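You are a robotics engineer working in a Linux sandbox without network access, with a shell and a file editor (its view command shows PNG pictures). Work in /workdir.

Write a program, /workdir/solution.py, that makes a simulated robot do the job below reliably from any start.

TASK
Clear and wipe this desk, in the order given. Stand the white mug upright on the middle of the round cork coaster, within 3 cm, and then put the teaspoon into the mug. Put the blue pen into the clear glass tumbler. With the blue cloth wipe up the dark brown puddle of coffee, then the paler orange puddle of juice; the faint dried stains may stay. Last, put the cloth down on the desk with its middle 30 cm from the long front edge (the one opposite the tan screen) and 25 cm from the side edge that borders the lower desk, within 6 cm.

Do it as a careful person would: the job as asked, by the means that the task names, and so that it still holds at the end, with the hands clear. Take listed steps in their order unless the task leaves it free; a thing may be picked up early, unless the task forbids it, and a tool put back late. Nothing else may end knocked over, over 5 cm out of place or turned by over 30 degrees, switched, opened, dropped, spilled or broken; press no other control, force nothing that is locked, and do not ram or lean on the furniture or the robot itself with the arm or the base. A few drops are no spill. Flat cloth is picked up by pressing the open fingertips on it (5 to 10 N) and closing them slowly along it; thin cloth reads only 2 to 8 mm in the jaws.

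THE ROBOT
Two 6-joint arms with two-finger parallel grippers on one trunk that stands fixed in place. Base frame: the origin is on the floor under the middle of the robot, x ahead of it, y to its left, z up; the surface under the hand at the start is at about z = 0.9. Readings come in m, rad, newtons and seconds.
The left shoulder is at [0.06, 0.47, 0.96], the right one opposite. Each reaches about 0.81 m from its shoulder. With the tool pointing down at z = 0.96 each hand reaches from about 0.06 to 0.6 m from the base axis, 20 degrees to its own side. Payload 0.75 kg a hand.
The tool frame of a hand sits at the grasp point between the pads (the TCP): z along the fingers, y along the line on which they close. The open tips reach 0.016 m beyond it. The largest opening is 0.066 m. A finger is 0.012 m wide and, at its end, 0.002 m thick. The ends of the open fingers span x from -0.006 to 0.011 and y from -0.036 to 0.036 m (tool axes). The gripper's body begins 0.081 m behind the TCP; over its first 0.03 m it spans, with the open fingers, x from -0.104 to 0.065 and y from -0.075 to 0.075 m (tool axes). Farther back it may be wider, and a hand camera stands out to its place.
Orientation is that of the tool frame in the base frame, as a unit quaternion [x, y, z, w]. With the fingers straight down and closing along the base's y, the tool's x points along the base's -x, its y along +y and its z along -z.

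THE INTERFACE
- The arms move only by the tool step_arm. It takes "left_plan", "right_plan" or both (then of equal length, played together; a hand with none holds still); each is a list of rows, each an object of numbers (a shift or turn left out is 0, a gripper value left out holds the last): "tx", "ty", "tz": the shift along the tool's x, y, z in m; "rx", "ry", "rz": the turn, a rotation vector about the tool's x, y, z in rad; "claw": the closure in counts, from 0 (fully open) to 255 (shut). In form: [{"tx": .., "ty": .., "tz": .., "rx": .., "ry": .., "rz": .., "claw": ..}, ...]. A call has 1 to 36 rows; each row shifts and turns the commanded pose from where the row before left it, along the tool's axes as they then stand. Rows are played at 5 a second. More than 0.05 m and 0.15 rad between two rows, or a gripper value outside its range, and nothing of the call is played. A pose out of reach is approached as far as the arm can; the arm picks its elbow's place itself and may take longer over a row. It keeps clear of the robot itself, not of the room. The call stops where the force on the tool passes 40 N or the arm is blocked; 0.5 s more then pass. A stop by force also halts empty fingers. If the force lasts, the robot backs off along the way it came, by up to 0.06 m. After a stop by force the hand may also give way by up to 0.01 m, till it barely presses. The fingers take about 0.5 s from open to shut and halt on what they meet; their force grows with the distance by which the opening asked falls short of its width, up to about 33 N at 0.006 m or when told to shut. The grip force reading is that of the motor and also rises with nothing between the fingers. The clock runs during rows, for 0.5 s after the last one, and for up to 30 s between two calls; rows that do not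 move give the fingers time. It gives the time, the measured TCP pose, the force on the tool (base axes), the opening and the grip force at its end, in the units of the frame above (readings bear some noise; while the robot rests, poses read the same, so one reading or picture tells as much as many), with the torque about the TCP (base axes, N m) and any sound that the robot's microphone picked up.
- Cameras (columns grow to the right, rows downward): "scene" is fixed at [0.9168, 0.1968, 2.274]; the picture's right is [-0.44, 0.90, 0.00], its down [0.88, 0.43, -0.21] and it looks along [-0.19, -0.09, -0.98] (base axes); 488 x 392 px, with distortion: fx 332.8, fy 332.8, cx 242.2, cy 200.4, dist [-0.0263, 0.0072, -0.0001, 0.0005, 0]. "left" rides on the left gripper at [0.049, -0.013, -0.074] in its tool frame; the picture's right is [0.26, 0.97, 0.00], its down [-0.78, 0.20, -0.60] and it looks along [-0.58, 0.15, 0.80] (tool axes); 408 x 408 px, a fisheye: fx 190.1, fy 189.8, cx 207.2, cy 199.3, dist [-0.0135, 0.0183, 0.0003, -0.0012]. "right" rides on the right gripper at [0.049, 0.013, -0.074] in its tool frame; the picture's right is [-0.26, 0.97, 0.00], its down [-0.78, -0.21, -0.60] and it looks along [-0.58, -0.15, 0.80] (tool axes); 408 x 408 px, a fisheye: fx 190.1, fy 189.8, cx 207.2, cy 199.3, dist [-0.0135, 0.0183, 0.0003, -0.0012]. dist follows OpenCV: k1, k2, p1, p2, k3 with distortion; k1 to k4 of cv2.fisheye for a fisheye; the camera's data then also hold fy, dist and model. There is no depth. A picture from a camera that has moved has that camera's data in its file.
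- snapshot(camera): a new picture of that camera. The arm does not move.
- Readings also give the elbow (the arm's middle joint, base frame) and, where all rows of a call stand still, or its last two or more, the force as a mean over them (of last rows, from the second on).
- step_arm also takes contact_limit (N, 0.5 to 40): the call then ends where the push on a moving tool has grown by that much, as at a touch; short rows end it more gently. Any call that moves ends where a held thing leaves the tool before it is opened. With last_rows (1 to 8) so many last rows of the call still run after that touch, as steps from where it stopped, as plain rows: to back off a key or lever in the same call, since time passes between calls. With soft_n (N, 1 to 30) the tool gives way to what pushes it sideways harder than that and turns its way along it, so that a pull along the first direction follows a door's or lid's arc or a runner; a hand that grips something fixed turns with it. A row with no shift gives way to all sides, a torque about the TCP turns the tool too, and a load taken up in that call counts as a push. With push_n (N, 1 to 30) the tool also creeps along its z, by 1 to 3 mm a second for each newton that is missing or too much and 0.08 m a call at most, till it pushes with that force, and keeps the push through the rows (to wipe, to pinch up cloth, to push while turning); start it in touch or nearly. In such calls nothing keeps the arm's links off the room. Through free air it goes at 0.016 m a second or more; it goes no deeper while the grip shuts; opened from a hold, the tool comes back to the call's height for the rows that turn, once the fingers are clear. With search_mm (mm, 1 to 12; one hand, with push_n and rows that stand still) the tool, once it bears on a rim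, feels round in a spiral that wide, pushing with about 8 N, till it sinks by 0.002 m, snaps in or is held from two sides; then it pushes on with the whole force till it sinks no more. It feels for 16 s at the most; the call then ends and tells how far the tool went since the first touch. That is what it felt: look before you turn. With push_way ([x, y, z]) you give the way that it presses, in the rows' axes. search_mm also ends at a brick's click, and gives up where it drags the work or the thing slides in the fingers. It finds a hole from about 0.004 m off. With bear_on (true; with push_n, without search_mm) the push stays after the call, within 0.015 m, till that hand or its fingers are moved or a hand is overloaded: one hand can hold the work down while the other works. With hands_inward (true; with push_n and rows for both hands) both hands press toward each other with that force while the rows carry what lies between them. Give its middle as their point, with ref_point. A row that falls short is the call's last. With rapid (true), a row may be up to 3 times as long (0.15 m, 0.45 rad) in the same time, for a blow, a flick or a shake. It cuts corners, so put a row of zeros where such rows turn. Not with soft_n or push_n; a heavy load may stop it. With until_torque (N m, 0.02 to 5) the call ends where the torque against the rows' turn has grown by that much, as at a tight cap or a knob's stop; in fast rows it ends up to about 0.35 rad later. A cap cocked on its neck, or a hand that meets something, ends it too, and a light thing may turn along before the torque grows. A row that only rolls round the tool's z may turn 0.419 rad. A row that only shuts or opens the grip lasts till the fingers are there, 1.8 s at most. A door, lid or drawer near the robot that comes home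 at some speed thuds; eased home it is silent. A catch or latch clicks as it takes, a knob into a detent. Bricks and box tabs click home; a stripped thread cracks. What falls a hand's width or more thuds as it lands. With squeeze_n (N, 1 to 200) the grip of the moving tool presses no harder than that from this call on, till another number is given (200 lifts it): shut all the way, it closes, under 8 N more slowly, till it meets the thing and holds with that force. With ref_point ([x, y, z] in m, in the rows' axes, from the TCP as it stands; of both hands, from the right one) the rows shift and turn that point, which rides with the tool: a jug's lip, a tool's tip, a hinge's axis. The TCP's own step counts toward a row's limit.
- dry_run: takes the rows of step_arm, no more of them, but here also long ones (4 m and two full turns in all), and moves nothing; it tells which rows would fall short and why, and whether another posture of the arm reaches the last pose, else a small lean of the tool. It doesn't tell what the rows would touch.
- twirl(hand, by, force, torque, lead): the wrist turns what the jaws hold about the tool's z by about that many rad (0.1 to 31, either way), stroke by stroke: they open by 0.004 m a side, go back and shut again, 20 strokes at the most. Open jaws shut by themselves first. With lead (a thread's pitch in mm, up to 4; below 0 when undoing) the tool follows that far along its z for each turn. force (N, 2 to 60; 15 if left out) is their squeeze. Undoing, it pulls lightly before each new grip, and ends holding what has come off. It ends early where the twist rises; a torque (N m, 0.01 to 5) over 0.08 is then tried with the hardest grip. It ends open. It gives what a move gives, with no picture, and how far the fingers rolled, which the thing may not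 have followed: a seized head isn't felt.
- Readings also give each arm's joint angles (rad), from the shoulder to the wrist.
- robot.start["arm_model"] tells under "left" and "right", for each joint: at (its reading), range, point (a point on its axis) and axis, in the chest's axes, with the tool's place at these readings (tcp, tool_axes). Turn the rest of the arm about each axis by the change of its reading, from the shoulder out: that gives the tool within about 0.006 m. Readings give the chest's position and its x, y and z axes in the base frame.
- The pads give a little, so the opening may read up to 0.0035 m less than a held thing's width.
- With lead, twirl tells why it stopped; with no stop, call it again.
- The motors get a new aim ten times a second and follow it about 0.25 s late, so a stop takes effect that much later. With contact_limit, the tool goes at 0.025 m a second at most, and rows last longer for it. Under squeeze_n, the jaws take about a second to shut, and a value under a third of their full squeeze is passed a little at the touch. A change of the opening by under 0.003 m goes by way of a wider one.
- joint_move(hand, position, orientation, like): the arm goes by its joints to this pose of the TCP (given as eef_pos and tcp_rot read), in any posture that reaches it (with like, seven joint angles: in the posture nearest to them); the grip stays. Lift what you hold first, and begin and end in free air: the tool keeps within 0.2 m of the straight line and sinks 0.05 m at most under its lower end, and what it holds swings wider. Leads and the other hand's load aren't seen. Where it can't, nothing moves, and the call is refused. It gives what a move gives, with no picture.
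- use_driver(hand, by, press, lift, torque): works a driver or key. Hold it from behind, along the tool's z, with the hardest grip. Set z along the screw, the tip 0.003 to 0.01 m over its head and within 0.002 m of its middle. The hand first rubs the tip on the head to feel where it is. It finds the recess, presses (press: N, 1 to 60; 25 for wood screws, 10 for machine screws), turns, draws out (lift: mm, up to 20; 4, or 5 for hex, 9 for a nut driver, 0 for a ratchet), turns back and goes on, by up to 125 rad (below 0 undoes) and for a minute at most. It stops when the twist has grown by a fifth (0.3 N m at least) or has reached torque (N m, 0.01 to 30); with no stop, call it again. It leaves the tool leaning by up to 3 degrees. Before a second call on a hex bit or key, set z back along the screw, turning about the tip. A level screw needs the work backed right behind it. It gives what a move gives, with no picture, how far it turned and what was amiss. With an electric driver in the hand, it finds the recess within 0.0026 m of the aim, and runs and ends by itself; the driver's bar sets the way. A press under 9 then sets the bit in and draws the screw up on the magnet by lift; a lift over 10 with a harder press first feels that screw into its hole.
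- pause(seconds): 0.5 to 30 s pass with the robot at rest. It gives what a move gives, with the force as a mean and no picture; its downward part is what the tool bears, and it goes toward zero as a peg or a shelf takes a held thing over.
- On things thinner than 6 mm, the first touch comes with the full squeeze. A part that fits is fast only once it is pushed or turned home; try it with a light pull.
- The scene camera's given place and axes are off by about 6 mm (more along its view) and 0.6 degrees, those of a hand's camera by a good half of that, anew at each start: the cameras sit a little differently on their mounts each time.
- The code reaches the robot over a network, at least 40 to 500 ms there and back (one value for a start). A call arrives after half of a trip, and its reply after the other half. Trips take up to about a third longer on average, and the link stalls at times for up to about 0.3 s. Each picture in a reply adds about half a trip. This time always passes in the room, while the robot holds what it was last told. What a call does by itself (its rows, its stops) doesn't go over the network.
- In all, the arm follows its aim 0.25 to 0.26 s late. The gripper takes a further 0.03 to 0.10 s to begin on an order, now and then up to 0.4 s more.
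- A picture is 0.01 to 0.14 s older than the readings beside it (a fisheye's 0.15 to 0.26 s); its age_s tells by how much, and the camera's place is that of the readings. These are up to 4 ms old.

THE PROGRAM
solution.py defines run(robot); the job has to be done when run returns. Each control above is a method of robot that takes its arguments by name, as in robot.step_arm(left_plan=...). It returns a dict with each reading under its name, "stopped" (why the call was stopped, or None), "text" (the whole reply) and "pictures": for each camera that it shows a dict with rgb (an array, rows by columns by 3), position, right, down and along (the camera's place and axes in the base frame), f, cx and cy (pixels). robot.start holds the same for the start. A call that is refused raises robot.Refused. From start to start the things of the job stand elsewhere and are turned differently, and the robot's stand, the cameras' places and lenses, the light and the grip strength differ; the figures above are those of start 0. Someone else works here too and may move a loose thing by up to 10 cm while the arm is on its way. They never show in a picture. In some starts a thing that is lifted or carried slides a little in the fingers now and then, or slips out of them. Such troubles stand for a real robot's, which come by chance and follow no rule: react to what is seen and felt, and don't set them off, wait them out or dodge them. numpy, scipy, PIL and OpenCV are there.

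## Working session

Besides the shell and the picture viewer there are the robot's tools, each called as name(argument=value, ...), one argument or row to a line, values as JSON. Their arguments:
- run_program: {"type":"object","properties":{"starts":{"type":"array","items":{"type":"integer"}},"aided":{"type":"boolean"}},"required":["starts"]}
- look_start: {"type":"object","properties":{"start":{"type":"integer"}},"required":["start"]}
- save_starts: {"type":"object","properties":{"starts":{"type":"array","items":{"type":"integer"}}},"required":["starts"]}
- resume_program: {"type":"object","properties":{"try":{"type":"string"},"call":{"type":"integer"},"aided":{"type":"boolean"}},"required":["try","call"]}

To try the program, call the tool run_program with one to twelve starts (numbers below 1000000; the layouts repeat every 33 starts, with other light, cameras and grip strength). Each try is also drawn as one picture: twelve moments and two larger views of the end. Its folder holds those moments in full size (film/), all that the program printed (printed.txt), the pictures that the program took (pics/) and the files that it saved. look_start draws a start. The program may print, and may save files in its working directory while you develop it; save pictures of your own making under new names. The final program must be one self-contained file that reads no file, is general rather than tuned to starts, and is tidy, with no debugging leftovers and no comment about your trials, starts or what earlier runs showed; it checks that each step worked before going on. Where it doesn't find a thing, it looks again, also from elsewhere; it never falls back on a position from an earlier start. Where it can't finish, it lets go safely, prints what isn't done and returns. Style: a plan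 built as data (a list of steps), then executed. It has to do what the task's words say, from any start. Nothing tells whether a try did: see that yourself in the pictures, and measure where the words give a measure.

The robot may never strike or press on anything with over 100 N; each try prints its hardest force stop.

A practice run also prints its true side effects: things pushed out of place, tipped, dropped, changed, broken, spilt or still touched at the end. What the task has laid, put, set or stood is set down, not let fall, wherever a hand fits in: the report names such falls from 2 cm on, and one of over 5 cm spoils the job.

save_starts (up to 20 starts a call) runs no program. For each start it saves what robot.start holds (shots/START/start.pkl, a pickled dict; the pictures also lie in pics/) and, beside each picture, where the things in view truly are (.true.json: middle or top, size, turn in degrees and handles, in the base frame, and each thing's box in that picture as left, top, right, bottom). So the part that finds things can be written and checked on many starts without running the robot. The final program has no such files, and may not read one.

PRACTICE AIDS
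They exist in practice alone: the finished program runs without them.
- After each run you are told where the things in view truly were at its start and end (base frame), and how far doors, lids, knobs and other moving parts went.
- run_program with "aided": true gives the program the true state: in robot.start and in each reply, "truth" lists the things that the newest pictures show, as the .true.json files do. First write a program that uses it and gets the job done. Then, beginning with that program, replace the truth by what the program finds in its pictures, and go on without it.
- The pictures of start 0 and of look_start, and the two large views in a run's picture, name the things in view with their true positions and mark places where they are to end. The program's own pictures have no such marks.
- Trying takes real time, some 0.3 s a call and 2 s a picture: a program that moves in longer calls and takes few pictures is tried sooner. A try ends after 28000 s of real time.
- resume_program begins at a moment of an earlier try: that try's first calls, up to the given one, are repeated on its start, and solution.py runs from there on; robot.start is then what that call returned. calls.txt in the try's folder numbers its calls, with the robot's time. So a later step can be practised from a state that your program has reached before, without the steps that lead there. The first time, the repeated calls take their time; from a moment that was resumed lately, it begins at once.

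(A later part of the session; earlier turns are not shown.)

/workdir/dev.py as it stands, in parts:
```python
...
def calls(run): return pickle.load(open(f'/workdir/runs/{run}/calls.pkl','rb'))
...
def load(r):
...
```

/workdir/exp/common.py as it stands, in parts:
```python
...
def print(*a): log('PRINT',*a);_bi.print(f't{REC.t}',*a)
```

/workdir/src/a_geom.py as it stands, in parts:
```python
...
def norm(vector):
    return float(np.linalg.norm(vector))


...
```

run_program(
  starts=[34,64,55,44,40,63,54,59,60,61,62,65],
  aided=true,
)

```text
start 34: the program ran to its end; ended at 444 s after 222 calls; force stops 0; side effects: none; picture: runs/019_start34/film.png
truly, at the start (base frame, m): mug middle [0.377, -0.083, 0.947], turned -45.0 degrees; coaster middle [0.53, -0.126, 0.903], turned 25.0 degrees; teaspoon middle [0.48, -0.005, 0.907], turned -140.0 degrees; pen middle [0.649, 0.065, 0.905], turned 76.0 degrees; tumbler middle [0.536, 0.154, 0.946], turned -136.0 degrees; blue microfibre cloth middle [0.372, -0.322, 0.909], its own corners [[0.486, -0.306, 0.903], [0.461, -0.317, 0.925], [0.458, -0.321, 0.928], [0.485, -0.307, 0.901]], 14% lying open; left desk top top [0.891, -0.184, 0.9], turned -135.0 degrees
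truly, at the end (base frame, m): mug middle [0.546, -0.133, 0.953], turned -40.0 degrees; coaster middle [0.536, -0.123, 0.903], turned 26.0 degrees; teaspoon middle [0.511, -0.112, 0.977], turned -23.0 degrees; pen middle [0.537, 0.171, 0.969], turned 133.0 degrees; tumbler middle [0.545, 0.161, 0.946], turned -153.0 degrees; blue microfibre cloth middle [0.488, -0.28, 0.918], its own corners [[0.546, -0.307, 0.901], [0.566, -0.31, 0.923], [0.564, -0.309, 0.926], [0.527, -0.299, 0.902]], 11% lying open; left desk top top [0.891, -0.184, 0.9], turned -135.0 degrees
truly, parts that move: spray bottle trigger turns from 0 (shut) to 20 (open) degrees: -0 at the start, -0 to -0 on the way, -0 at the end
t443.6 The desk is cleared and wiped.
end   #222 t443.6 w1978

start 64: the program ran to its end; ended at 392 s after 199 calls; force stops 0; side effects: tumbler was pushed out of place; picture: runs/019_start64/film.png
truly, at the start (base frame, m): mug middle [0.379, -0.099, 0.947], turned -45.0 degrees; coaster middle [0.571, -0.168, 0.903], turned 15.0 degrees; teaspoon middle [0.441, 0.008, 0.907], turned 104.0 degrees; pen middle [0.639, 0.11, 0.905], turned -144.0 degrees; tumbler middle [0.563, 0.147, 0.946], turned 132.0 degrees; blue microfibre cloth middle [0.372, -0.322, 0.909], its own corners [[0.486, -0.306, 0.903], [0.461, -0.317, 0.925], [0.458, -0.321, 0.928], [0.485, -0.307, 0.901]], 14% lying open; left desk top top [0.891, -0.184, 0.9], turned -135.0 degrees
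truly, at the end (base frame, m): mug middle [0.578, -0.175, 0.953], turned -24.0 degrees; coaster middle [0.575, -0.166, 0.903], turned 15.0 degrees; teaspoon middle [0.585, -0.167, 0.977], turned 169.0 degrees; pen middle [0.695, 0.018, 0.905], turned -135.0 degrees; tumbler middle [0.689, 0.27, 0.946], turned 111.0 degrees; blue microfibre cloth middle [0.372, -0.322, 0.909], its own corners [[0.486, -0.306, 0.903], [0.461, -0.317, 0.925], [0.458, -0.321, 0.928], [0.485, -0.307, 0.901]], 14% lying open; left desk top top [0.891, -0.184, 0.9], turned -135.0 degrees
truly, parts that move: spray bottle trigger turns from 0 (shut) to 20 (open) degrees: -0 at the start, -0 to -0 on the way, -0 at the end
t182.4 While trying to put the pen into the tumbler: the pen does not show where it was
t390.9 Not done: put the pen into the tumbler; wipe up the coffee; wipe up the juice; lay the cloth down at its place
end   #199 t390.9 w711

start 55: the program ran to its end; ended at 296 s after 146 calls; force stops 2, the hardest at 40 N; side effects: none; picture: runs/019_start55/film.png
truly, at the start (base frame, m): mug middle [0.397, -0.028, 0.947], turned -45.0 degrees; coaster middle [0.573, -0.127, 0.903], turned -98.0 degrees; teaspoon middle [0.453, 0.014, 0.907], turned -45.0 degrees; pen middle [0.5, 0.08, 0.905], turned -72.0 degrees; tumbler middle [0.651, 0.045, 0.946], turned -63.0 degrees; blue microfibre cloth middle [0.372, -0.322, 0.909], its own corners [[0.486, -0.306, 0.903], [0.461, -0.317, 0.925], [0.458, -0.321, 0.928], [0.485, -0.307, 0.901]], 14% lying open; left desk top top [0.891, -0.184, 0.9], turned -135.0 degrees
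truly, at the end (base frame, m): mug middle [0.58, -0.136, 0.953], turned -42.0 degrees; coaster middle [0.576, -0.124, 0.903], turned -97.0 degrees; teaspoon middle [0.549, -0.108, 0.977], turned -31.0 degrees; pen middle [0.644, 0.054, 0.968], turned -38.0 degrees; tumbler middle [0.651, 0.045, 0.946], turned -62.0 degrees; blue microfibre cloth middle [0.486, -0.277, 0.917], its own corners [[0.546, -0.315, 0.901], [0.569, -0.306, 0.917], [0.567, -0.305, 0.92], [0.561, -0.288, 0.901]], 11% lying open; left desk top top [0.891, -0.184, 0.9], turned -135.0 degrees
t295.5 The desk is cleared and wiped.
end   #146 t295.5 w1999

start 44: the program ran to its end; ended at 324 s after 163 calls; force stops 0; side effects: coaster was pushed out of place; picture: runs/019_start44/film.png
truly, at the start (base frame, m): mug middle [0.382, -0.045, 0.947], turned -45.0 degrees; coaster middle [0.498, -0.119, 0.903], turned -152.0 degrees; teaspoon middle [0.463, 0.057, 0.907], turned 179.0 degrees; pen middle [0.547, 0.092, 0.905], turned 132.0 degrees; tumbler middle [0.669, 0.082, 0.946], turned -161.0 degrees; blue microfibre cloth middle [0.372, -0.322, 0.909], its own corners [[0.486, -0.306, 0.903], [0.461, -0.317, 0.925], [0.458, -0.321, 0.928], [0.485, -0.307, 0.901]], 14% lying open; left desk top top [0.891, -0.184, 0.9], turned -135.0 degrees
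truly, at the end (base frame, m): mug middle [0.565, -0.171, 0.953], turned -20.0 degrees; coaster middle [0.555, -0.161, 0.903], turned -156.0 degrees; teaspoon middle [0.565, -0.181, 0.977], turned 136.0 degrees; pen middle [0.684, 0.076, 0.97], turned -55.0 degrees; tumbler middle [0.669, 0.082, 0.946], turned -161.0 degrees; blue microfibre cloth middle [0.479, -0.292, 0.918], its own corners [[0.517, -0.361, 0.902], [0.538, -0.345, 0.916], [0.536, -0.343, 0.919], [0.507, -0.348, 0.902]], 11% lying open; left desk top top [0.891, -0.184, 0.9], turned -135.0 degrees
t324.0 The desk is cleared and wiped.
end   #163 t324.0 w1906

start 40: the program ran to its end; ended at 322 s after 127 calls; force stops 0; side effects: none; picture: runs/019_start40/film.png
truly, at the start (base frame, m): mug middle [0.407, -0.205, 0.947], turned -45.0 degrees; coaster middle [0.567, -0.266, 0.903], turned -37.0 degrees; teaspoon middle [0.523, -0.076, 0.907], turned -47.0 degrees; pen middle [0.616, 0.113, 0.905], turned -136.0 degrees; tumbler middle [0.646, 0.045, 0.946], turned -63.0 degrees; blue microfibre cloth middle [0.372, -0.393, 0.909], its own corners [[0.486, -0.376, 0.903], [0.461, -0.388, 0.925], [0.458, -0.391, 0.928], [0.485, -0.378, 0.901]], 14% lying open; left desk top top [0.891, -0.254, 0.9], turned -135.0 degrees
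truly, at the end (base frame, m): mug middle [0.582, -0.273, 0.953], turned -43.0 degrees; coaster middle [0.572, -0.265, 0.903], turned -36.0 degrees; teaspoon middle [0.55, -0.247, 0.979], turned -25.0 degrees; pen middle [0.557, 0.133, 0.905], turned -134.0 degrees; tumbler middle [0.646, 0.045, 0.946], turned -63.0 degrees; blue microfibre cloth middle [0.372, -0.393, 0.909], its own corners [[0.486, -0.376, 0.903], [0.461, -0.388, 0.925], [0.458, -0.391, 0.928], [0.485, -0.378, 0.901]], 14% lying open; left desk top top [0.891, -0.254, 0.9], turned -135.0 degrees
t137.0 While trying to put the teaspoon into the mug: the right arm stopped: stopped in row 9 (right hand): the held thing left the tool; the commanded pose is now the measured one
t240.8 While trying to put the pen into the tumbler: no way to take the pen was found
t267.4 While trying to put the pen into the tumbler: no way to take the pen was found
t293.8 While trying to put the pen into the tumbler: no way to take the pen was found
t320.7 Not done: put the pen into the tumbler; wipe up the coffee; wipe up the juice; lay the cloth down at its place
end   #127 t320.7 w596

start 63: the program ran to its end; ended at 316 s after 159 calls; force stops 0; side effects: tumbler was pushed out of place; picture: runs/019_start63/film.png
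truly, at the start (base frame, m): mug middle [0.364, -0.128, 0.947], turned -45.0 degrees; coaster middle [0.607, -0.203, 0.903], turned 123.0 degrees; teaspoon middle [0.46, -0.092, 0.907], turned 128.0 degrees; pen middle [0.597, 0.096, 0.905], turned 41.0 degrees; tumbler middle [0.623, 0.008, 0.946], turned 90.0 degrees; blue microfibre cloth middle [0.372, -0.393, 0.909], its own corners [[0.486, -0.376, 0.903], [0.461, -0.388, 0.925], [0.458, -0.391, 0.928], [0.485, -0.378, 0.901]], 14% lying open; left desk top top [0.891, -0.254, 0.9], turned -135.0 degrees
truly, at the end (base frame, m): mug middle [0.614, -0.216, 0.953], turned -64.0 degrees; coaster middle [0.611, -0.201, 0.903], turned 123.0 degrees; teaspoon middle [0.616, -0.176, 0.979], turned -118.0 degrees; pen middle [0.558, -0.035, 0.968], turned -49.0 degrees; tumbler middle [0.567, -0.043, 0.946], turned 76.0 degrees; blue microfibre cloth middle [0.491, -0.35, 0.919], its own corners [[0.546, -0.395, 0.901], [0.558, -0.388, 0.921], [0.56, -0.385, 0.925], [0.53, -0.387, 0.903]], 10% lying open; left desk top top [0.891, -0.254, 0.9], turned -135.0 degrees
t162.0 While trying to put the pen into the tumbler: the pen is not in the hand
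t316.0 The desk is cleared and wiped.
end   #159 t316.0 w1789

start 54: the program ran to its end; ended at 426 s after 191 calls; force stops 0; side effects: none; picture: runs/019_start54/film.png
truly, at the start (base frame, m): mug middle [0.465, -0.03, 0.947], turned -45.0 degrees; coaster middle [0.68, -0.097, 0.903], turned 19.0 degrees; teaspoon middle [0.514, 0.096, 0.907], turned -21.0 degrees; pen middle [0.62, 0.144, 0.905], turned -43.0 degrees; tumbler middle [0.703, 0.287, 0.946], turned 106.0 degrees; blue microfibre cloth middle [0.443, -0.251, 0.909], its own corners [[0.557, -0.235, 0.903], [0.531, -0.246, 0.925], [0.529, -0.25, 0.928], [0.556, -0.237, 0.901]], 14% lying open; left desk top top [0.962, -0.113, 0.9], turned -135.0 degrees
truly, at the end (base frame, m): mug middle [0.682, -0.11, 0.953], turned -34.0 degrees; coaster middle [0.683, -0.096, 0.903], turned 20.0 degrees; teaspoon middle [0.686, -0.087, 0.977], turned -149.0 degrees; pen middle [0.715, 0.287, 0.968], turned -176.0 degrees; tumbler middle [0.703, 0.287, 0.946], turned 106.0 degrees; blue microfibre cloth middle [0.558, -0.208, 0.917], its own corners [[0.603, -0.268, 0.901], [0.616, -0.267, 0.917], [0.615, -0.266, 0.92], [0.647, -0.226, 0.901]], 11% lying open; left desk top top [0.962, -0.113, 0.9], turned -135.0 degrees
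t129.9 While trying to stand the mug on the coaster: the fingers did not get over the mug's rim
t150.3 While trying to stand the mug on the coaster: the fingers did not get over the mug's rim
t272.6 While trying to put the pen into the tumbler: the pen is not in the hand
t424.8 The desk is cleared and wiped.
end   #191 t424.8 w2007

start 59: the program ran to its end; ended at 309 s after 152 calls; force stops 0; side effects: none; picture: runs/019_start59/film.png
truly, at the start (base frame, m): mug middle [0.391, -0.173, 0.947], turned -45.0 degrees; coaster middle [0.542, -0.23, 0.903], turned -3.0 degrees; teaspoon middle [0.452, -0.088, 0.907], turned 150.0 degrees; pen middle [0.523, -0.054, 0.905], turned -62.0 degrees; tumbler middle [0.655, 0.098, 0.946], turned 107.0 degrees; blue microfibre cloth middle [0.372, -0.393, 0.909], its own corners [[0.486, -0.376, 0.903], [0.461, -0.388, 0.925], [0.458, -0.391, 0.928], [0.485, -0.378, 0.901]], 14% lying open; left desk top top [0.891, -0.254, 0.9], turned -135.0 degrees
truly, at the end (base frame, m): mug middle [0.555, -0.235, 0.953], turned -28.0 degrees; coaster middle [0.545, -0.228, 0.903], turned -3.0 degrees; teaspoon middle [0.552, -0.246, 0.977], turned 144.0 degrees; pen middle [0.643, 0.101, 0.968], turned -24.0 degrees; tumbler middle [0.655, 0.098, 0.946], turned 107.0 degrees; blue microfibre cloth middle [0.486, -0.361, 0.917], its own corners [[0.524, -0.427, 0.903], [0.544, -0.416, 0.917], [0.543, -0.415, 0.919], [0.53, -0.424, 0.901]], 11% lying open; left desk top top [0.891, -0.254, 0.9], turned -135.0 degrees
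t309.1 The desk is cleared and wiped.
end   #152 t309.1 w1847

start 60: the program ran to its end; ended at 297 s after 156 calls; force stops 0; side effects: none; picture: runs/019_start60/film.png
truly, at the start (base frame, m): mug middle [0.416, -0.115, 0.947], turned -45.0 degrees; coaster middle [0.6, -0.047, 0.903], turned -42.0 degrees; teaspoon middle [0.47, 0.015, 0.907], turned -139.0 degrees; pen middle [0.548, 0.094, 0.905], turned -42.0 degrees; tumbler middle [0.627, 0.193, 0.946], turned 160.0 degrees; blue microfibre cloth middle [0.372, -0.322, 0.909], its own corners [[0.486, -0.306, 0.903], [0.461, -0.317, 0.925], [0.458, -0.321, 0.928], [0.485, -0.307, 0.901]], 14% lying open; left desk top top [0.891, -0.184, 0.9], turned -135.0 degrees
truly, at the end (base frame, m): mug middle [0.606, -0.054, 0.953], turned -15.0 degrees; coaster middle [0.602, -0.046, 0.903], turned -42.0 degrees; teaspoon middle [0.613, -0.053, 0.978], turned 166.0 degrees; pen middle [0.636, 0.202, 0.968], turned -136.0 degrees; tumbler middle [0.627, 0.193, 0.946], turned 160.0 degrees; blue microfibre cloth middle [0.491, -0.276, 0.918], its own corners [[0.566, -0.284, 0.903], [0.572, -0.27, 0.916], [0.57, -0.269, 0.919], [0.562, -0.282, 0.901]], 10% lying open; left desk top top [0.891, -0.184, 0.9], turned -135.0 degrees
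t297.1 The desk is cleared and wiped.
end   #156 t297.1 w1844

start 61: the program ran to its end; ended at 393 s after 177 calls; force stops 0; side effects: none; picture: runs/019_start61/film.png
truly, at the start (base frame, m): mug middle [0.44, -0.078, 0.947], turned -45.0 degrees; coaster middle [0.511, -0.189, 0.903], turned -52.0 degrees; teaspoon middle [0.528, -0.021, 0.907], turned -51.0 degrees; pen middle [0.591, -0.014, 0.905], turned 134.0 degrees; tumbler middle [0.685, 0.176, 0.946], turned 169.0 degrees; blue microfibre cloth middle [0.372, -0.322, 0.909], its own corners [[0.486, -0.306, 0.903], [0.461, -0.317, 0.925], [0.458, -0.321, 0.928], [0.485, -0.307, 0.901]], 14% lying open; left desk top top [0.891, -0.184, 0.9], turned -135.0 degrees
truly, at the end (base frame, m): mug middle [0.524, -0.185, 0.953], turned 0.0 degrees; coaster middle [0.513, -0.188, 0.903], turned -52.0 degrees; teaspoon middle [0.525, -0.2, 0.978], turned 138.0 degrees; pen middle [0.677, 0.187, 0.969], turned 114.0 degrees; tumbler middle [0.685, 0.176, 0.946], turned 169.0 degrees; blue microfibre cloth middle [0.496, -0.308, 0.918], its own corners [[0.522, -0.379, 0.903], [0.561, -0.373, 0.918], [0.559, -0.371, 0.921], [0.544, -0.352, 0.904]], 10% lying open; left desk top top [0.891, -0.184, 0.9], turned -135.0 degrees
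t392.1 The desk is cleared and wiped.
end   #177 t392.1 w2327

start 62: the program ran to its end; ended at 339 s after 172 calls; force stops 0; side effects: none; picture: runs/019_start62/film.png
truly, at the start (base frame, m): mug middle [0.392, -0.069, 0.947], turned -45.0 degrees; coaster middle [0.532, -0.2, 0.903], turned -81.0 degrees; teaspoon middle [0.456, 0.026, 0.907], turned 179.0 degrees; pen middle [0.57, 0.06, 0.905], turned -48.0 degrees; tumbler middle [0.709, 0.132, 0.946], turned -154.0 degrees; blue microfibre cloth middle [0.372, -0.322, 0.909], its own corners [[0.486, -0.306, 0.903], [0.461, -0.317, 0.925], [0.458, -0.321, 0.928], [0.485, -0.307, 0.901]], 14% lying open; left desk top top [0.891, -0.184, 0.9], turned -135.0 degrees
truly, at the end (base frame, m): mug middle [0.549, -0.201, 0.953], turned -13.0 degrees; coaster middle [0.536, -0.198, 0.903], turned -81.0 degrees; teaspoon middle [0.552, -0.207, 0.978], turned 143.0 degrees; pen middle [0.695, 0.128, 0.969], turned -21.0 degrees; tumbler middle [0.709, 0.132, 0.946], turned -154.0 degrees; blue microfibre cloth middle [0.499, -0.307, 0.919], its own corners [[0.499, -0.369, 0.902], [0.536, -0.374, 0.918], [0.535, -0.372, 0.921], [0.491, -0.354, 0.903]], 11% lying open; left desk top top [0.891, -0.184, 0.9], turned -135.0 degrees
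t338.5 The desk is cleared and wiped.
end   #172 t338.5 w2080

start 65: the program ran to its end; ended at 441 s after 196 calls; force stops 0; side effects: none; picture: runs/019_start65/film.png
truly, at the start (base frame, m): mug middle [0.369, -0.165, 0.947], turned -45.0 degrees; coaster middle [0.5, -0.24, 0.903], turned 81.0 degrees; teaspoon middle [0.445, -0.024, 0.907], turned -63.0 degrees; pen middle [0.526, 0.014, 0.905], turned -49.0 degrees; tumbler middle [0.55, 0.161, 0.946], turned -121.0 degrees; blue microfibre cloth middle [0.337, -0.357, 0.909], its own corners [[0.451, -0.341, 0.903], [0.425, -0.353, 0.925], [0.423, -0.356, 0.928], [0.449, -0.343, 0.901]], 14% lying open; left desk top top [0.856, -0.219, 0.9], turned -135.0 degrees
truly, at the end (base frame, m): mug middle [0.51, -0.24, 0.953], turned -13.0 degrees; coaster middle [0.5, -0.239, 0.903], turned 80.0 degrees; teaspoon middle [0.488, -0.253, 0.973], turned 91.0 degrees; pen middle [0.609, 0.13, 0.969], turned 26.0 degrees; tumbler middle [0.599, 0.122, 0.946], turned -126.0 degrees; blue microfibre cloth middle [0.436, -0.335, 0.917], its own corners [[0.426, -0.421, 0.903], [0.457, -0.421, 0.917], [0.457, -0.419, 0.919], [0.424, -0.413, 0.902]], 12% lying open; left desk top top [0.856, -0.219, 0.9], turned -135.0 degrees
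t176.9 On the way to the mug: the right arm stopped: stopped in row 6 (right hand): the held thing left the tool; the commanded pose is now the measured one
t254.7 While trying to put the pen into the tumbler: the pen is not in the hand
t440.4 The desk is cleared and wiped.
end   #196 t440.4 w2274
```

```bash
cd /workdir && sed -n '/PLAN mug/,/PLANNED spoon/p' runs/019_start44/log.txt | cut -c1-200 | head -40; echo; sed -n '/PLANNED pen/,/PLAN cloth/p' runs/019_start63/log.txt | cut -c1-200 | head -60
```

```text
PLAN mug insert right cost 0.27 tilt 25 [ 1.08  0.39  1.35 -0.15  0.98  0.35] -> [ 0.76  0.43  1.27  0.01  1.   -0.08] cpu 0.5
  #34 t73.5 w138 stand_mug/reach_for/travel right p [ 0.332 -0.012  1.049] err [ 0 -2  0] F [ -7.2 -16.7  -6.1] gap 0.0398
   GLANCE hand ['mug'] {'mug': (array([1, 1]), np.float64(0.44), -0.61)} true [ 4 -1]
  #36 t76.2 w143 stand_mug/take_by_rim/glide right p [0.341 0.001 0.986] err [1 2 4] F [1.1 2.4 5.4] gap 0.0398
  #37 t78.6 w147 stand_mug/take_by_rim/take right grip (0.0, 4) p [0.341 0.002 0.981] gap 0.0061
  #38 t79.7 w150 stand_mug/take_by_rim/take/glide right p [ 0.34  -0.002  0.998] err [-1  0 -2] F [  1.9   0.8 -12. ] gap 0.0053
       held mug off [10  0  8] {'centre': [0.386, -0.044, 0.971], 'yaw': -38.0, 'tilt': 6, 'foot_top_z': [0.918, 1.025]}
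  #40 t82.9 w159 stand_mug/bring_to/carry right p [ 0.408 -0.046  0.996] err [-1  0  0] F [-14.4 -15.   -8.4] gap 0.0042
       held mug off [ 7  1 -6] {'centre': [0.45, -0.085, 0.958], 'yaw': -37.0, 'tilt': 4, 'foot_top_z': [0.906, 1.011]}
  #42 t84.9 w164 stand_mug/bring_to/carry/check_hold/steady_mug/reach_first right p [ 0.405 -0.04   0.999] err [-1  0  0] F [-13.8 -17.6  -8.3] gap 0.004
       held mug off [  4   0 -12] {'centre': [0.448, -0.079, 0.953], 'yaw': -34.0, 'tilt': 3, 'foot_top_z': [0.901, 1.004]}
   GLANCE hand ['coaster'] {'coaster': (array([3, 0]), np.float64(0.62), 0.0)} true [ 6 -5]
  #44 t87.5 w171 stand_mug/bring_to/carry right p [ 0.465 -0.081  1.001] err [-1  1  1] F [-16.3 -16.7  -7.9] gap 0.0037
       held mug off [  4   0 -13] {'centre': [0.505, -0.123, 0.953], 'yaw': -39.0, 'tilt': 3, 'foot_top_z': [0.902, 1.005]}
  #46 t89.5 w176 stand_mug/bring_to/carry/check_hold/steady_mug/reach_first right p [ 0.463 -0.075  1.008] err [-2  1  0] F [-15.9 -17.8  -9.8] gap 0.0037
       held mug off [ 5 -3 -2] {'centre': [0.503, -0.12, 0.963], 'yaw': -39.0, 'tilt': 1, 'foot_top_z': [0.914, 1.012]}
   GLANCE hand ['coaster'] {'coaster': (array([ 56, -45]), np.float64(0.62), 0.0)} true [ 58 -50]
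   GLANCE scene ['coaster'] {'coaster': (array([ 52, -44]), np.float64(0.52), 0.0)} true [ 58 -50]
  #50 t92.2 w187 stand_mug/bring_to/steady_mug/reach_first right p [ 0.463 -0.074  1.015] err [-1  0 -2] F [-15.5 -18.3 -11.8] gap 0.0037
       held mug off [ 5 -2 -3] {'centre': [0.502, -0.119, 0.971], 'yaw': -39.0, 'tilt': 2, 'foot_top_z': [0.921, 1.02]}
  #51 t94.5 w192 stand_mug/bring_to/carry right p [ 0.47  -0.082  1.017] err [1 0 0] F [-19.6 -16.9 -12. ] gap 0.0037
       held mug off [ 5 -2 -2] {'centre': [0.52, -0.116, 0.973], 'yaw': -22.0, 'tilt': 2, 'foot_top_z': [0.924, 1.022]}
   GLANCE hand ['coaster'] {'coaster': (array([-1,  0]), np.float64(0.7), 0.0)} true [ 2 -5]
  #54 t98.1 w201 stand_mug/bring_to/carry right p [ 0.509 -0.137  1.019] err [-1  1  0] F [ 9.8  7.  -5.7] gap 0.0037
       held mug off [ 5 -4  0] {'centre': [0.559, -0.172, 0.975], 'yaw': -24.0, 'tilt': 1, 'foot_top_z': [0.927, 1.024]}
   GLANCE hand ['coaster'] {'coaster': (array([-4,  0]), 0.86, 0.0)} true [ 2 -5]
  #57 t101.1 w212 stand_mug/lower/glide right p [ 0.51  -0.14   1.002] err [ 0 -2 -3] F [-6.7 -3.2 -1.7] gap 0.0037
       held mug off [ 5 -2 -4] {'centre': [0.559, -0.174, 0.958], 'yaw': -21.0, 'tilt': 3, 'foot_top_z': [0.908, 1.009]}
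  #58 t102.8 w217 stand_mug/lower/touch/glide right p [ 0.514 -0.138  0.998] err [3 1 5] F [14.9 10.8 15.5] gap 0.0037
       held mug off [ 6 -2 -4] {'centre': [0.565, -0.17, 0.954], 'yaw': -20.0, 'tilt': 2, 'foot_top_z': [0.905, 1.003]}
  #60 t106.1 w222 stand_mug/let_go right grip (0.04, 4) p [ 0.514 -0.138  0.989] gap 0.0397
  #61 t108.2 w225 stand_mug/let_go/withdraw/reach_first right p [ 0.51  -0.146  1.054] err [ 1 -1 -4] F [-21.4 -15.3 -12.4] gap 0.0397
  #62 t109.9 w228 stand_mug/let_go/withdraw/reach_first right p [ 0.505 -0.155  1.09 ] err [ 0  0 -2] F [-23.9 -14.5 -14.7] gap 0.0397
  #63 t113.2 w232 stand_mug/survey/park/travel right p [ 0.219 -0.403  1.226] err [-3 -1  1] F [ 7.4  4.9 10.6] gap 0.0397
MAP  mug [-4  6](0.42) coaster [-5  9](1.30) spoon [0 2](0.82) pen [-11   4](0.76) tumbler [-10   5](0.79) cloth [-2 -1](1.00) coffee @[0.19 0.11] juice @[0.06  0.061]
PLANNED spoon relay left cost 1.65 tilt 25 [ 0.92  0.64  1.14 -0.39  1.12  1.07] -> [ 0.81  0.79  0.88  0.37  1.23 -1.01]

PLANNED pen relay right cost 3.26 tilt 48 [ 0.85  0.95  0.74 -0.14  0.62  0.19] -> [ 1.03  0.32  1.87 -1.15  0.54  1.59]
  #81 t154.9 w298 put_into/reach_for/travel right p [0.53  0.052 0.975] err [-5  5 -2] F [-17.8 -21.3  -1.4] gap 0.0403
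   GLANCE hand ['pen'] {'pen': (array([6, 5]), np.float32(0.91), 0.71)} true [ 3 -5]
  #83 t157.6 w304 put_into/lower/glide right p [0.552 0.066 0.958] err [ 0  4 28] F [-18.7 -18.2  11.6] gap 0.0403
  #84 t159.2 w308 put_into/lower/touch/glide right p [0.554 0.067 0.958] err [ 3  5 40] F [ 4.6  9.7 24.9] gap 0.0403
  #86 t162.0 w312 put_into/take right grip (0.0, 4) p [0.554 0.068 0.958] gap 0.0
PRINT While trying to put the pen into the tumbler: the pen is not in the hand
  #87 t164.2 w314 come_to_rest/recover/let_go right grip (np.float64(0.04), 4) p [0.554 0.068 0.958] gap 0.0402
  #88 t166.2 w317 come_to_rest/recover/let_go/withdraw/reach_first right p [0.535 0.054 1.01 ] err [-1  1 -6] F [21.2 25.   1.2] gap 0.0402
  #89 t168.0 w320 come_to_rest/recover/let_go/withdraw/reach_first right p [0.517 0.038 1.058] err [-1  0 -1] F [19.8 23.   3.5] gap 0.0402
  #90 t172.0 w325 come_to_rest/survey/park/travel right p [ 0.221 -0.402  1.229] err [-1  0  4] F [ 6.4  5.2 10.9] gap 0.0402
MAP  mug [-2  4](0.27) coaster [1 8](1.35) spoon -- pen [-3  5](0.60) tumbler [-3  3](0.72) cloth [-4 -2](1.00) coffee @[0.19 0.11] juice @[0.06  0.059]
PLANNED pen nudge left cost 7.17 tilt 35 [0.53 0.85 0.81 0.32 0.93 0.17] -> [0.51 0.63 1.22 0.38 0.76 0.06]
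  #92 t179.1 w337 put_into/reach_for/travel left p [0.601 0.105 0.982] err [-1  1 -2] F [-25.5  14.6  -5. ] gap 0.0
   GLANCE hand ['pen'] {'pen': (array([-2,  0]), np.float32(0.96), 0.73)} true [ 3 -5]
  #94 t182.0 w343 put_into/lower/glide left p [0.614 0.088 0.933] err [ 2 -1  1] F [-8.3  4.4  1.9] gap 0.0
  #95 t183.6 w346 put_into/lower/touch/glide left p [0.613 0.089 0.917] err [ 1  0 -2] F [ 20.  -10.6   8.5] gap 0.0
  #96 t184.4 w347 put_into/lower/touch/glide left p [0.614 0.09  0.917] err [2 0 1] F [ 20.7 -11.1  11.6] gap 0.0
  #97 t185.2 w348 put_into/lower/touch/glide left p [0.613 0.09  0.917] err [2 1 4] F [ 5.7 -1.2  9.2] gap 0.0
  #98 t186.0 w349 put_into/lower/touch/glide left p [0.614 0.089 0.918] err [3 0 7] F [14.9 -7.2 11. ] gap 0.0
  #99 t188.4 w352 put_into/slide left p [0.578 0.123 0.921] err [ 5  0 10] F [ 20.5 -12.9   4. ] gap 0.0
  #100 t190.2 w354 put_into/let_go left grip (0.0, 4) p [0.577 0.123 0.921] gap 0.0
  #101 t191.8 w356 put_into/let_go/withdraw/reach_first left p [0.577 0.127 0.955] err [ 0  4 -6] F [-0.1 -1.2 -9.3] gap 0.0
  #102 t193.8 w359 put_into/let_go/withdraw/reach_first left p [0.568 0.143 1.009] err [ 1  2 -1] F [-2.4  0.1 -9.2] gap 0.0
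  #103 t197.4 w363 put_into/survey/park/travel left p [0.222 0.396 1.229] err [ 0 -5  4] F [ 6.4 -6.5 11.5] gap 0.0
MAP  mug [-1  4](0.26) coaster [1 8](1.25) spoon -- pen [-2  5](0.46) tumbler [-3  3](0.72) cloth [-4 -2](1.00) coffee @[0.19 0.11] juice @[0.06  0.059]
PLANNED pen insert left cost 1.73 tilt 25 [ 0.8   0.77  0.93 -0.39  1.22 -2.06] -> [ 0.79  0.65  1.07 -0.    0.29  0.  ]
  #105 t204.0 w373 put_into/reach_for/travel left p [0.514 0.091 0.987] err [ 0 -1  5] F [-16.2  17.7  -3.9] gap 0.0579
   GLANCE hand ['pen'] {'pen': (array([ 0, -2]), np.float32(0.89), 0.69)} true [ 2 -5]
  #107 t206.9 w378 put_into/lower/glide left p [0.529 0.101 0.924] err [ 3  7 -3] F [ 2.3 -3.2  5.2] gap 0.0579
  #108 t208.5 w380 put_into/lower/touch/glide left p [0.531 0.099 0.916] err [4 6 1] F [ 12.  -15.5  13.9] gap 0.0568
  #109 t209.3 w382 put_into/lower/touch/glide left p [0.53  0.099 0.915] err [4 5 3] F [  9.5 -12.9  16. ] gap 0.0569
  #111 t212.5 w387 put_into/take left grip (0.0, 4) p [0.53  0.1   0.916] gap 0.0088
  #112 t214.9 w391 put_into/take/glide left p [0.514 0.092 0.984] err [0 0 2] F [ -2.7   3.5 -10.2] gap 0.0088
       held pen off [-3 -6  1] {'centre': [0.565, 0.096, 0.975], 'yaw': 10.0, 'tilt': 37, 'foot_top_z': [0.966, 0.983]}
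  #113 t221.8 w403 put_into/insert/bring_to/carry/travel left p [0.522 0.007 1.16 ] err [ 3  1 -6] F [ 13.8 -15.7   4.9] gap 0.0087
       held pen off [ 3 -2  7] {'centre': [0.532, -0.002, 1.112], 'yaw': -169.0, 'tilt': 90, 'foot_top_z': [1.041, 1.183]}
   GLANCE hand ['tumbler'] {'tumbler': (array([1, 1]), 0.47, 0.0)} true [ 3 -3]
  #115 t224.3 w409 put_into/insert/bring_to/carry/travel left p [ 0.56  -0.029  1.145] err [3 4 5] F [-16.3  17.7  -7.7] gap 0.0087
       held pen off [ 3 -2  7] {'centre': [0.57, -0.038, 1.097], 'yaw': -37.0, 'tilt': 90, 'foot_top_z': [1.026, 1.168]}
   GLANCE hand ['tumbler'] {'tumbler': (array([3, 0]), 0.36, 0.0)} true [ 3 -3]
  #117 t227.7 w417 put_into/insert/lower/glide left p [ 0.558 -0.034  1.047] err [ 0 -1  2] F [ 5.6 -4.   7.7] gap 0.0087
       held pen off [ 4 -2  7] {'centre': [0.568, -0.043, 1.0], 'yaw': -98.0, 'tilt': 90, 'foot_top_z': [0.929, 1.071]}
  #118 t229.3 w420 put_into/insert/lower/touch/glide left p [ 0.556 -0.033  1.031] err [-1  0 -2] F [ 6.3 -5.2  6. ] gap 0.0087
       held pen off [ 3 -2  7] {'centre': [0.566, -0.042, 0.983], 'yaw': -121.0, 'tilt': 90, 'foot_top_z': [0.912, 1.054]}
  #119 t230.4 w422 put_into/insert/lower/touch/glide left p [ 0.557 -0.033  1.031] err [-1  0  1] F [ 4.7 -1.8  6.4] gap 0.0087
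       held pen off [ 3 -3  7] {'centre': [0.567, -0.043, 0.983], 'yaw': -91.0, 'tilt': 90, 'foot_top_z': [0.912, 1.054]}
  #120 t231.2 w424 put_into/insert/lower/touch/glide left p [ 0.557 -0.033  1.031] err [ 0 -1  4] F [ 5.3 -5.1  7.7] gap 0.0087
       held pen off [ 3 -2  7] {'centre': [0.567, -0.043, 0.983], 'yaw': -65.0, 'tilt': 90, 'foot_top_z': [0.912, 1.054]}
  #121 t232.0 w426 put_into/insert/lower/touch/glide left p [ 0.557 -0.033  1.029] err [ 0 -1  5] F [  8.8 -10.2  11. ] gap 0.0087
       held pen off [ 2 -3  8] {'centre': [0.567, -0.044, 0.983], 'yaw': -60.0, 'tilt': 91, 'foot_top_z': [0.912, 1.054]}
  #122 t232.8 w427 put_into/insert/lower/touch/glide left p [ 0.558 -0.034  1.029] err [ 0 -1  8] F [ 13.6 -14.5  12.4] gap 0.0087
       held pen off [ 3 -2  8] {'centre': [0.568, -0.044, 0.983], 'yaw': -62.0, 'tilt': 91, 'foot_top_z': [0.912, 1.054]}
  #124 t235.8 w433 put_into/insert/let_go left grip (0.03, 4) p [ 0.558 -0.033  1.021] gap 0.0298
  #125 t237.8 w436 put_into/insert/let_go/withdraw/reach_first left p [ 0.527 -0.001  1.059] err [ 1 -1 -3] F [ 18.3 -16.5   0.6] gap 0.0298
  #126 t239.6 w438 put_into/insert/let_go/withdraw/reach_first left p [0.507 0.017 1.099] err [-2 -1 -2] F [ 13.2 -13.8   1. ] gap 0.0298
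  #127 t243.2 w443 put_into/insert/survey/park/travel left p [0.223 0.404 1.226] err [0 2 1] F [ 6.1 -5.6 11.6] gap 0.0298
MAP  mug [-1  4](0.28) coaster [1 8](1.26) spoon -- pen -- tumbler [-3  3](0.61) cloth [-4 -2](1.00) coffee @[0.19 0.11] juice @[0.06  0.059]
   CHANGE 956
PLAN cloth insert right cost 0.41 tilt 0 [ 0.24 -0.04  2.07  0.    1.11 -0.36] -> [ 0.29  0.35  1.53  0.    1.26 -0.06] cpu 0.3
```

```bash
cd /workdir && cat > trk.py <<'E'
import pickle,sys,numpy as np
c=pickle.load(open(f'/workdir/runs/{sys.argv[1]}/calls.pkl','rb'));last={}
for i,(n,k,o) in enumerate(c):
    for t in o.get('truth') or []:
        if t['name'] in sys.argv[2:]:
            p=np.array(t['centre']);l=last.get(t['name'])
            if l is None or np.linalg.norm(p-l[0])>0.004: print(i,o.get('t'),t['name'],p,t.get('yaw'),t.get('tilt'),'prev seen',l and l[1])
            last[t['name']]=(p if l is None or np.linalg.norm(p-l[0])>0.004 else l[0],i)
E
python trk.py 019_start63 tumbler; grep -n "#7[5-9] \|#8[01] \|MAP" runs/019_start63/log.txt | cut -c1-190 | tail -14; echo; grep "PLAN\|PRINT\|MAP" runs/019_start64/log.txt | cut -c1-180 | tail -26
```

```text
0 0.0 tumbler [0.623 0.008 0.946] 90.0 0 prev seen None
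81 154.9 tumbler [ 0.551 -0.049  0.946] 77.0 0 prev seen 80
83 157.6 tumbler [ 0.564 -0.044  0.946] 75.0 0 prev seen 82
22:MAP  mug [-1  0](0.45) coaster [-1  4](0.61) spoon [-3  0](0.79) pen [-3  5](0.59) tumbler [-4  3](0.75) cloth [-4 -2](1.00) coffee @[0.19 0.11] juice @[0.06  0.059]
25:MAP  mug [-1  0](0.45) coaster [-1  4](0.61) spoon [-4  1](0.79) pen [-3  5](0.60) tumbler [-4  3](0.77) cloth [-4 -2](1.00) coffee @[0.19 0.11] juice @[0.06  0.059]
50:MAP  mug [-2  2](0.29) coaster [1 6](1.40) spoon [-4  1](0.83) pen [-3  5](0.60) tumbler [-4  3](0.76) cloth [-4 -2](1.00) coffee @[0.19 0.11] juice @[0.06  0.059]
76:  #76 t138.7 w275 put_into/insert/let_go right grip (0.03, 4) p [ 0.599 -0.209  1.023] gap 0.0306
77:  #77 t140.7 w277 put_into/insert/let_go/withdraw/reach_first right p [ 0.586 -0.255  1.047] err [ 0  1 -6] F [20.4  2.2 -3.6] gap 0.0306
78:  #78 t142.5 w279 put_into/insert/let_go/withdraw/reach_first right p [ 0.58  -0.285  1.084] err [ 1 -1  1] F [ 1.1  1.8 -8.1] gap 0.0306
79:  #79 t147.5 w285 put_into/insert/survey/park/travel right p [ 0.219 -0.405  1.225] err [-3 -3  0] F [ 7.8  1.1 11. ] gap 0.0306
80:MAP  mug [-2  3](0.26) coaster [1 7](1.37) spoon -- pen [-3  5](0.60) tumbler [-4  3](0.76) cloth [-4 -2](1.00) coffee @[0.19 0.11] juice @[0.06  0.059]
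83:  #81 t154.9 w298 put_into/reach_for/travel right p [0.53  0.052 0.975] err [-5  5 -2] F [-17.8 -21.3  -1.4] gap 0.0403
93:MAP  mug [-2  4](0.27) coaster [1 8](1.35) spoon -- pen [-3  5](0.60) tumbler [-3  3](0.72) cloth [-4 -2](1.00) coffee @[0.19 0.11] juice @[0.06  0.059]
107:MAP  mug [-1  4](0.26) coaster [1 8](1.25) spoon -- pen [-2  5](0.46) tumbler [-3  3](0.72) cloth [-4 -2](1.00) coffee @[0.19 0.11] juice @[0.06  0.059]
139:MAP  mug [-1  4](0.28) coaster [1 8](1.26) spoon -- pen -- tumbler [-3  3](0.61) cloth [-4 -2](1.00) coffee @[0.19 0.11] juice @[0.06  0.059]
185:MAP  mug [-1  4](0.36) coaster [1 7](1.26) spoon -- pen -- tumbler [-3  3](0.61) cloth [-15  -6](1.00) coffee -- juice --
188:MAP  mug [-1  4](0.36) coaster [1 7](1.26) spoon -- pen -- tumbler [-3  3](0.61) cloth [-15  -6](1.00) coffee -- juice --

MAP  mug [-6  0](0.37) coaster [-4  1](0.65) spoon [-5 -1](0.83) pen [-8  0](0.80) tumbler [-4  2](0.69) cloth [-9  3](1.00) coffee @[0.189 0.11 ] juice @[0.06 0.06]
MAP  mug [-4 -2](0.39) coaster [-3  0](0.65) spoon [-4 -4](0.83) pen [-5  0](0.79) tumbler [-3 -1](0.68) cloth [-7  2](1.00) coffee @[0.187 0.109] juice @[0.06 0.06]
MAP  mug [-3 -1](0.36) coaster [-3  0](0.64) spoon [-4 -4](0.83) pen [-5 -1](0.79) tumbler [-3 -1](0.68) cloth [-7  2](1.00) coffee @[0.187 0.109] juice @[0.06 0.06]
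PLAN mug insert right cost 0.29 tilt 25 [ 1.01  0.22  1.6  -0.12  0.89  0.28] -> [ 0.58  0.53  1.11  0.1   1.08 -0.28] cpu 0.5
MAP  mug [-6  2](0.32) coaster [0 1](1.68) spoon [-4 -4](0.82) pen [-5  0](0.79) tumbler [-3 -1](0.68) cloth [-6  2](1.00) coffee @[0.187 0.109] juice @[0.06 0.06]
PLANNED spoon insert right cost 0.65 tilt 25 [ 0.7   0.71  1.02  0.42  1.24 -1.23] -> [ 0.86  0.46  1.4  -1.22  1.07 -1.46]
MAP  mug [-6  1](0.32) coaster [0 1](1.70) spoon -- pen [-5  0](0.80) tumbler [-3 -1](0.68) cloth [-7  2](1.00) coffee @[0.187 0.109] juice @[0.06 0.06]
PLAN tumbler insert left cost 3.21 tilt 49 [ 0.67  0.38  1.52 -0.29  0.4   0.37] -> [ 0.36  0.73  0.93  0.21  0.64 -0.46] cpu 0.5
MAP  mug [-6  1](0.32) coaster [0 0](1.73) spoon -- pen [-6 -1](0.80) tumbler [-5  1](0.79) cloth [-7  2](1.00) coffee @[0.187 0.109] juice @[0.06 0.06]
PLANNED pen relay left cost 3.34 tilt 38 [ 0.8   0.99  0.58 -0.58  1.24  1.11] -> [ 0.83  0.62  1.27 -0.14  0.6   0.22]
PRINT While trying to put the pen into the tumbler: the pen does not show where it was
MAP  mug [-6  1](0.31) coaster [0 0](1.73) spoon -- pen [-9 -1](0.85) tumbler [-5  1](0.79) cloth [-7  2](1.00) coffee @[0.187 0.109] juice @[0.06 0.06]
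PLAN tumbler insert left cost 1.36 tilt 49 [ 0.36  0.77  0.85  0.19  0.68 -0.26] -> [ 0.67  0.38  1.52 -0.29  0.4   0.18] cpu 0.1
MAP  mug [-6  1](0.32) coaster [0 1](1.71) spoon -- pen [-9 -1](0.85) tumbler [-3  0](0.70) cloth [-7  2](1.00) coffee @[0.187 0.109] juice @[0.06 0.06]
PLAN tumbler insert left cost 1.38 tilt 41 [ 0.67  0.44  1.36 -0.16  0.63  0.24] -> [ 0.32  0.65  1.02  0.19  0.78 -0.42] cpu 0.5
MAP  mug [-6  1](0.32) coaster [0 1](1.71) spoon -- pen [-9 -1](0.85) tumbler [-4 -1](0.66) cloth [-7  2](1.00) coffee @[0.187 0.109] juice @[0.06 0.06]
PLAN tumbler insert left cost 0.68 tilt 41 [ 0.33  0.66  1.    0.18  0.78 -0.27] -> [ 0.67  0.44  1.36 -0.16  0.63  0.1 ] cpu 0.1
MAP  mug [-6  1](0.31) coaster [0 0](1.74) spoon -- pen [-9 -2](0.85) tumbler [-4 -1](0.72) cloth [-7  2](1.00) coffee @[0.187 0.109] juice @[0.06 0.06]
PLAN tumbler insert left cost 1.44 tilt 41 [ 0.67  0.45  1.36 -0.17  0.63  0.25] -> [ 0.33  0.65  1.02  0.18  0.78 -0.41] cpu 0.6
MAP  mug [-6  1](0.31) coaster [0 0](1.73) spoon -- pen [-9 -1](0.85) tumbler [-5  0](0.75) cloth [-7  2](1.00) coffee @[0.187 0.109] juice @[0.06 0.06]
PLAN tumbler insert left cost 0.69 tilt 41 [ 0.33  0.63  1.06  0.19  0.76 -0.29] -> [ 0.67  0.45  1.36 -0.17  0.63  0.11] cpu 0.1
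MAP  mug [-6  1](0.31) coaster [0 1](1.70) spoon -- pen [-9 -1](0.85) tumbler [-4 -1](0.73) cloth [-6  2](1.00) coffee @[0.187 0.109] juice @[0.06 0.06]
PLAN tumbler insert left cost 1.53 tilt 41 [ 0.68  0.45  1.35 -0.17  0.64  0.26] -> [ 0.33  0.65  1.02  0.18  0.78 -0.4 ] cpu 0.7
MAP  mug [-6  1](0.32) coaster [0 1](1.71) spoon -- pen [-9 -1](0.85) tumbler [-5 -1](0.74) cloth [-7  2](1.00) coffee @[0.187 0.109] juice @[0.06 0.06]
MAP  mug [-6  1](0.31) coaster [-1  0](1.74) spoon -- pen [-9 -1](0.84) tumbler [-5 -1](0.75) cloth [-6  2](1.00) coffee @[0.187 0.109] juice @[0.06 0.06]
PRINT Not done: put the pen into the tumbler; wipe up the coffee; wipe up the juice; lay the cloth down at its place
```

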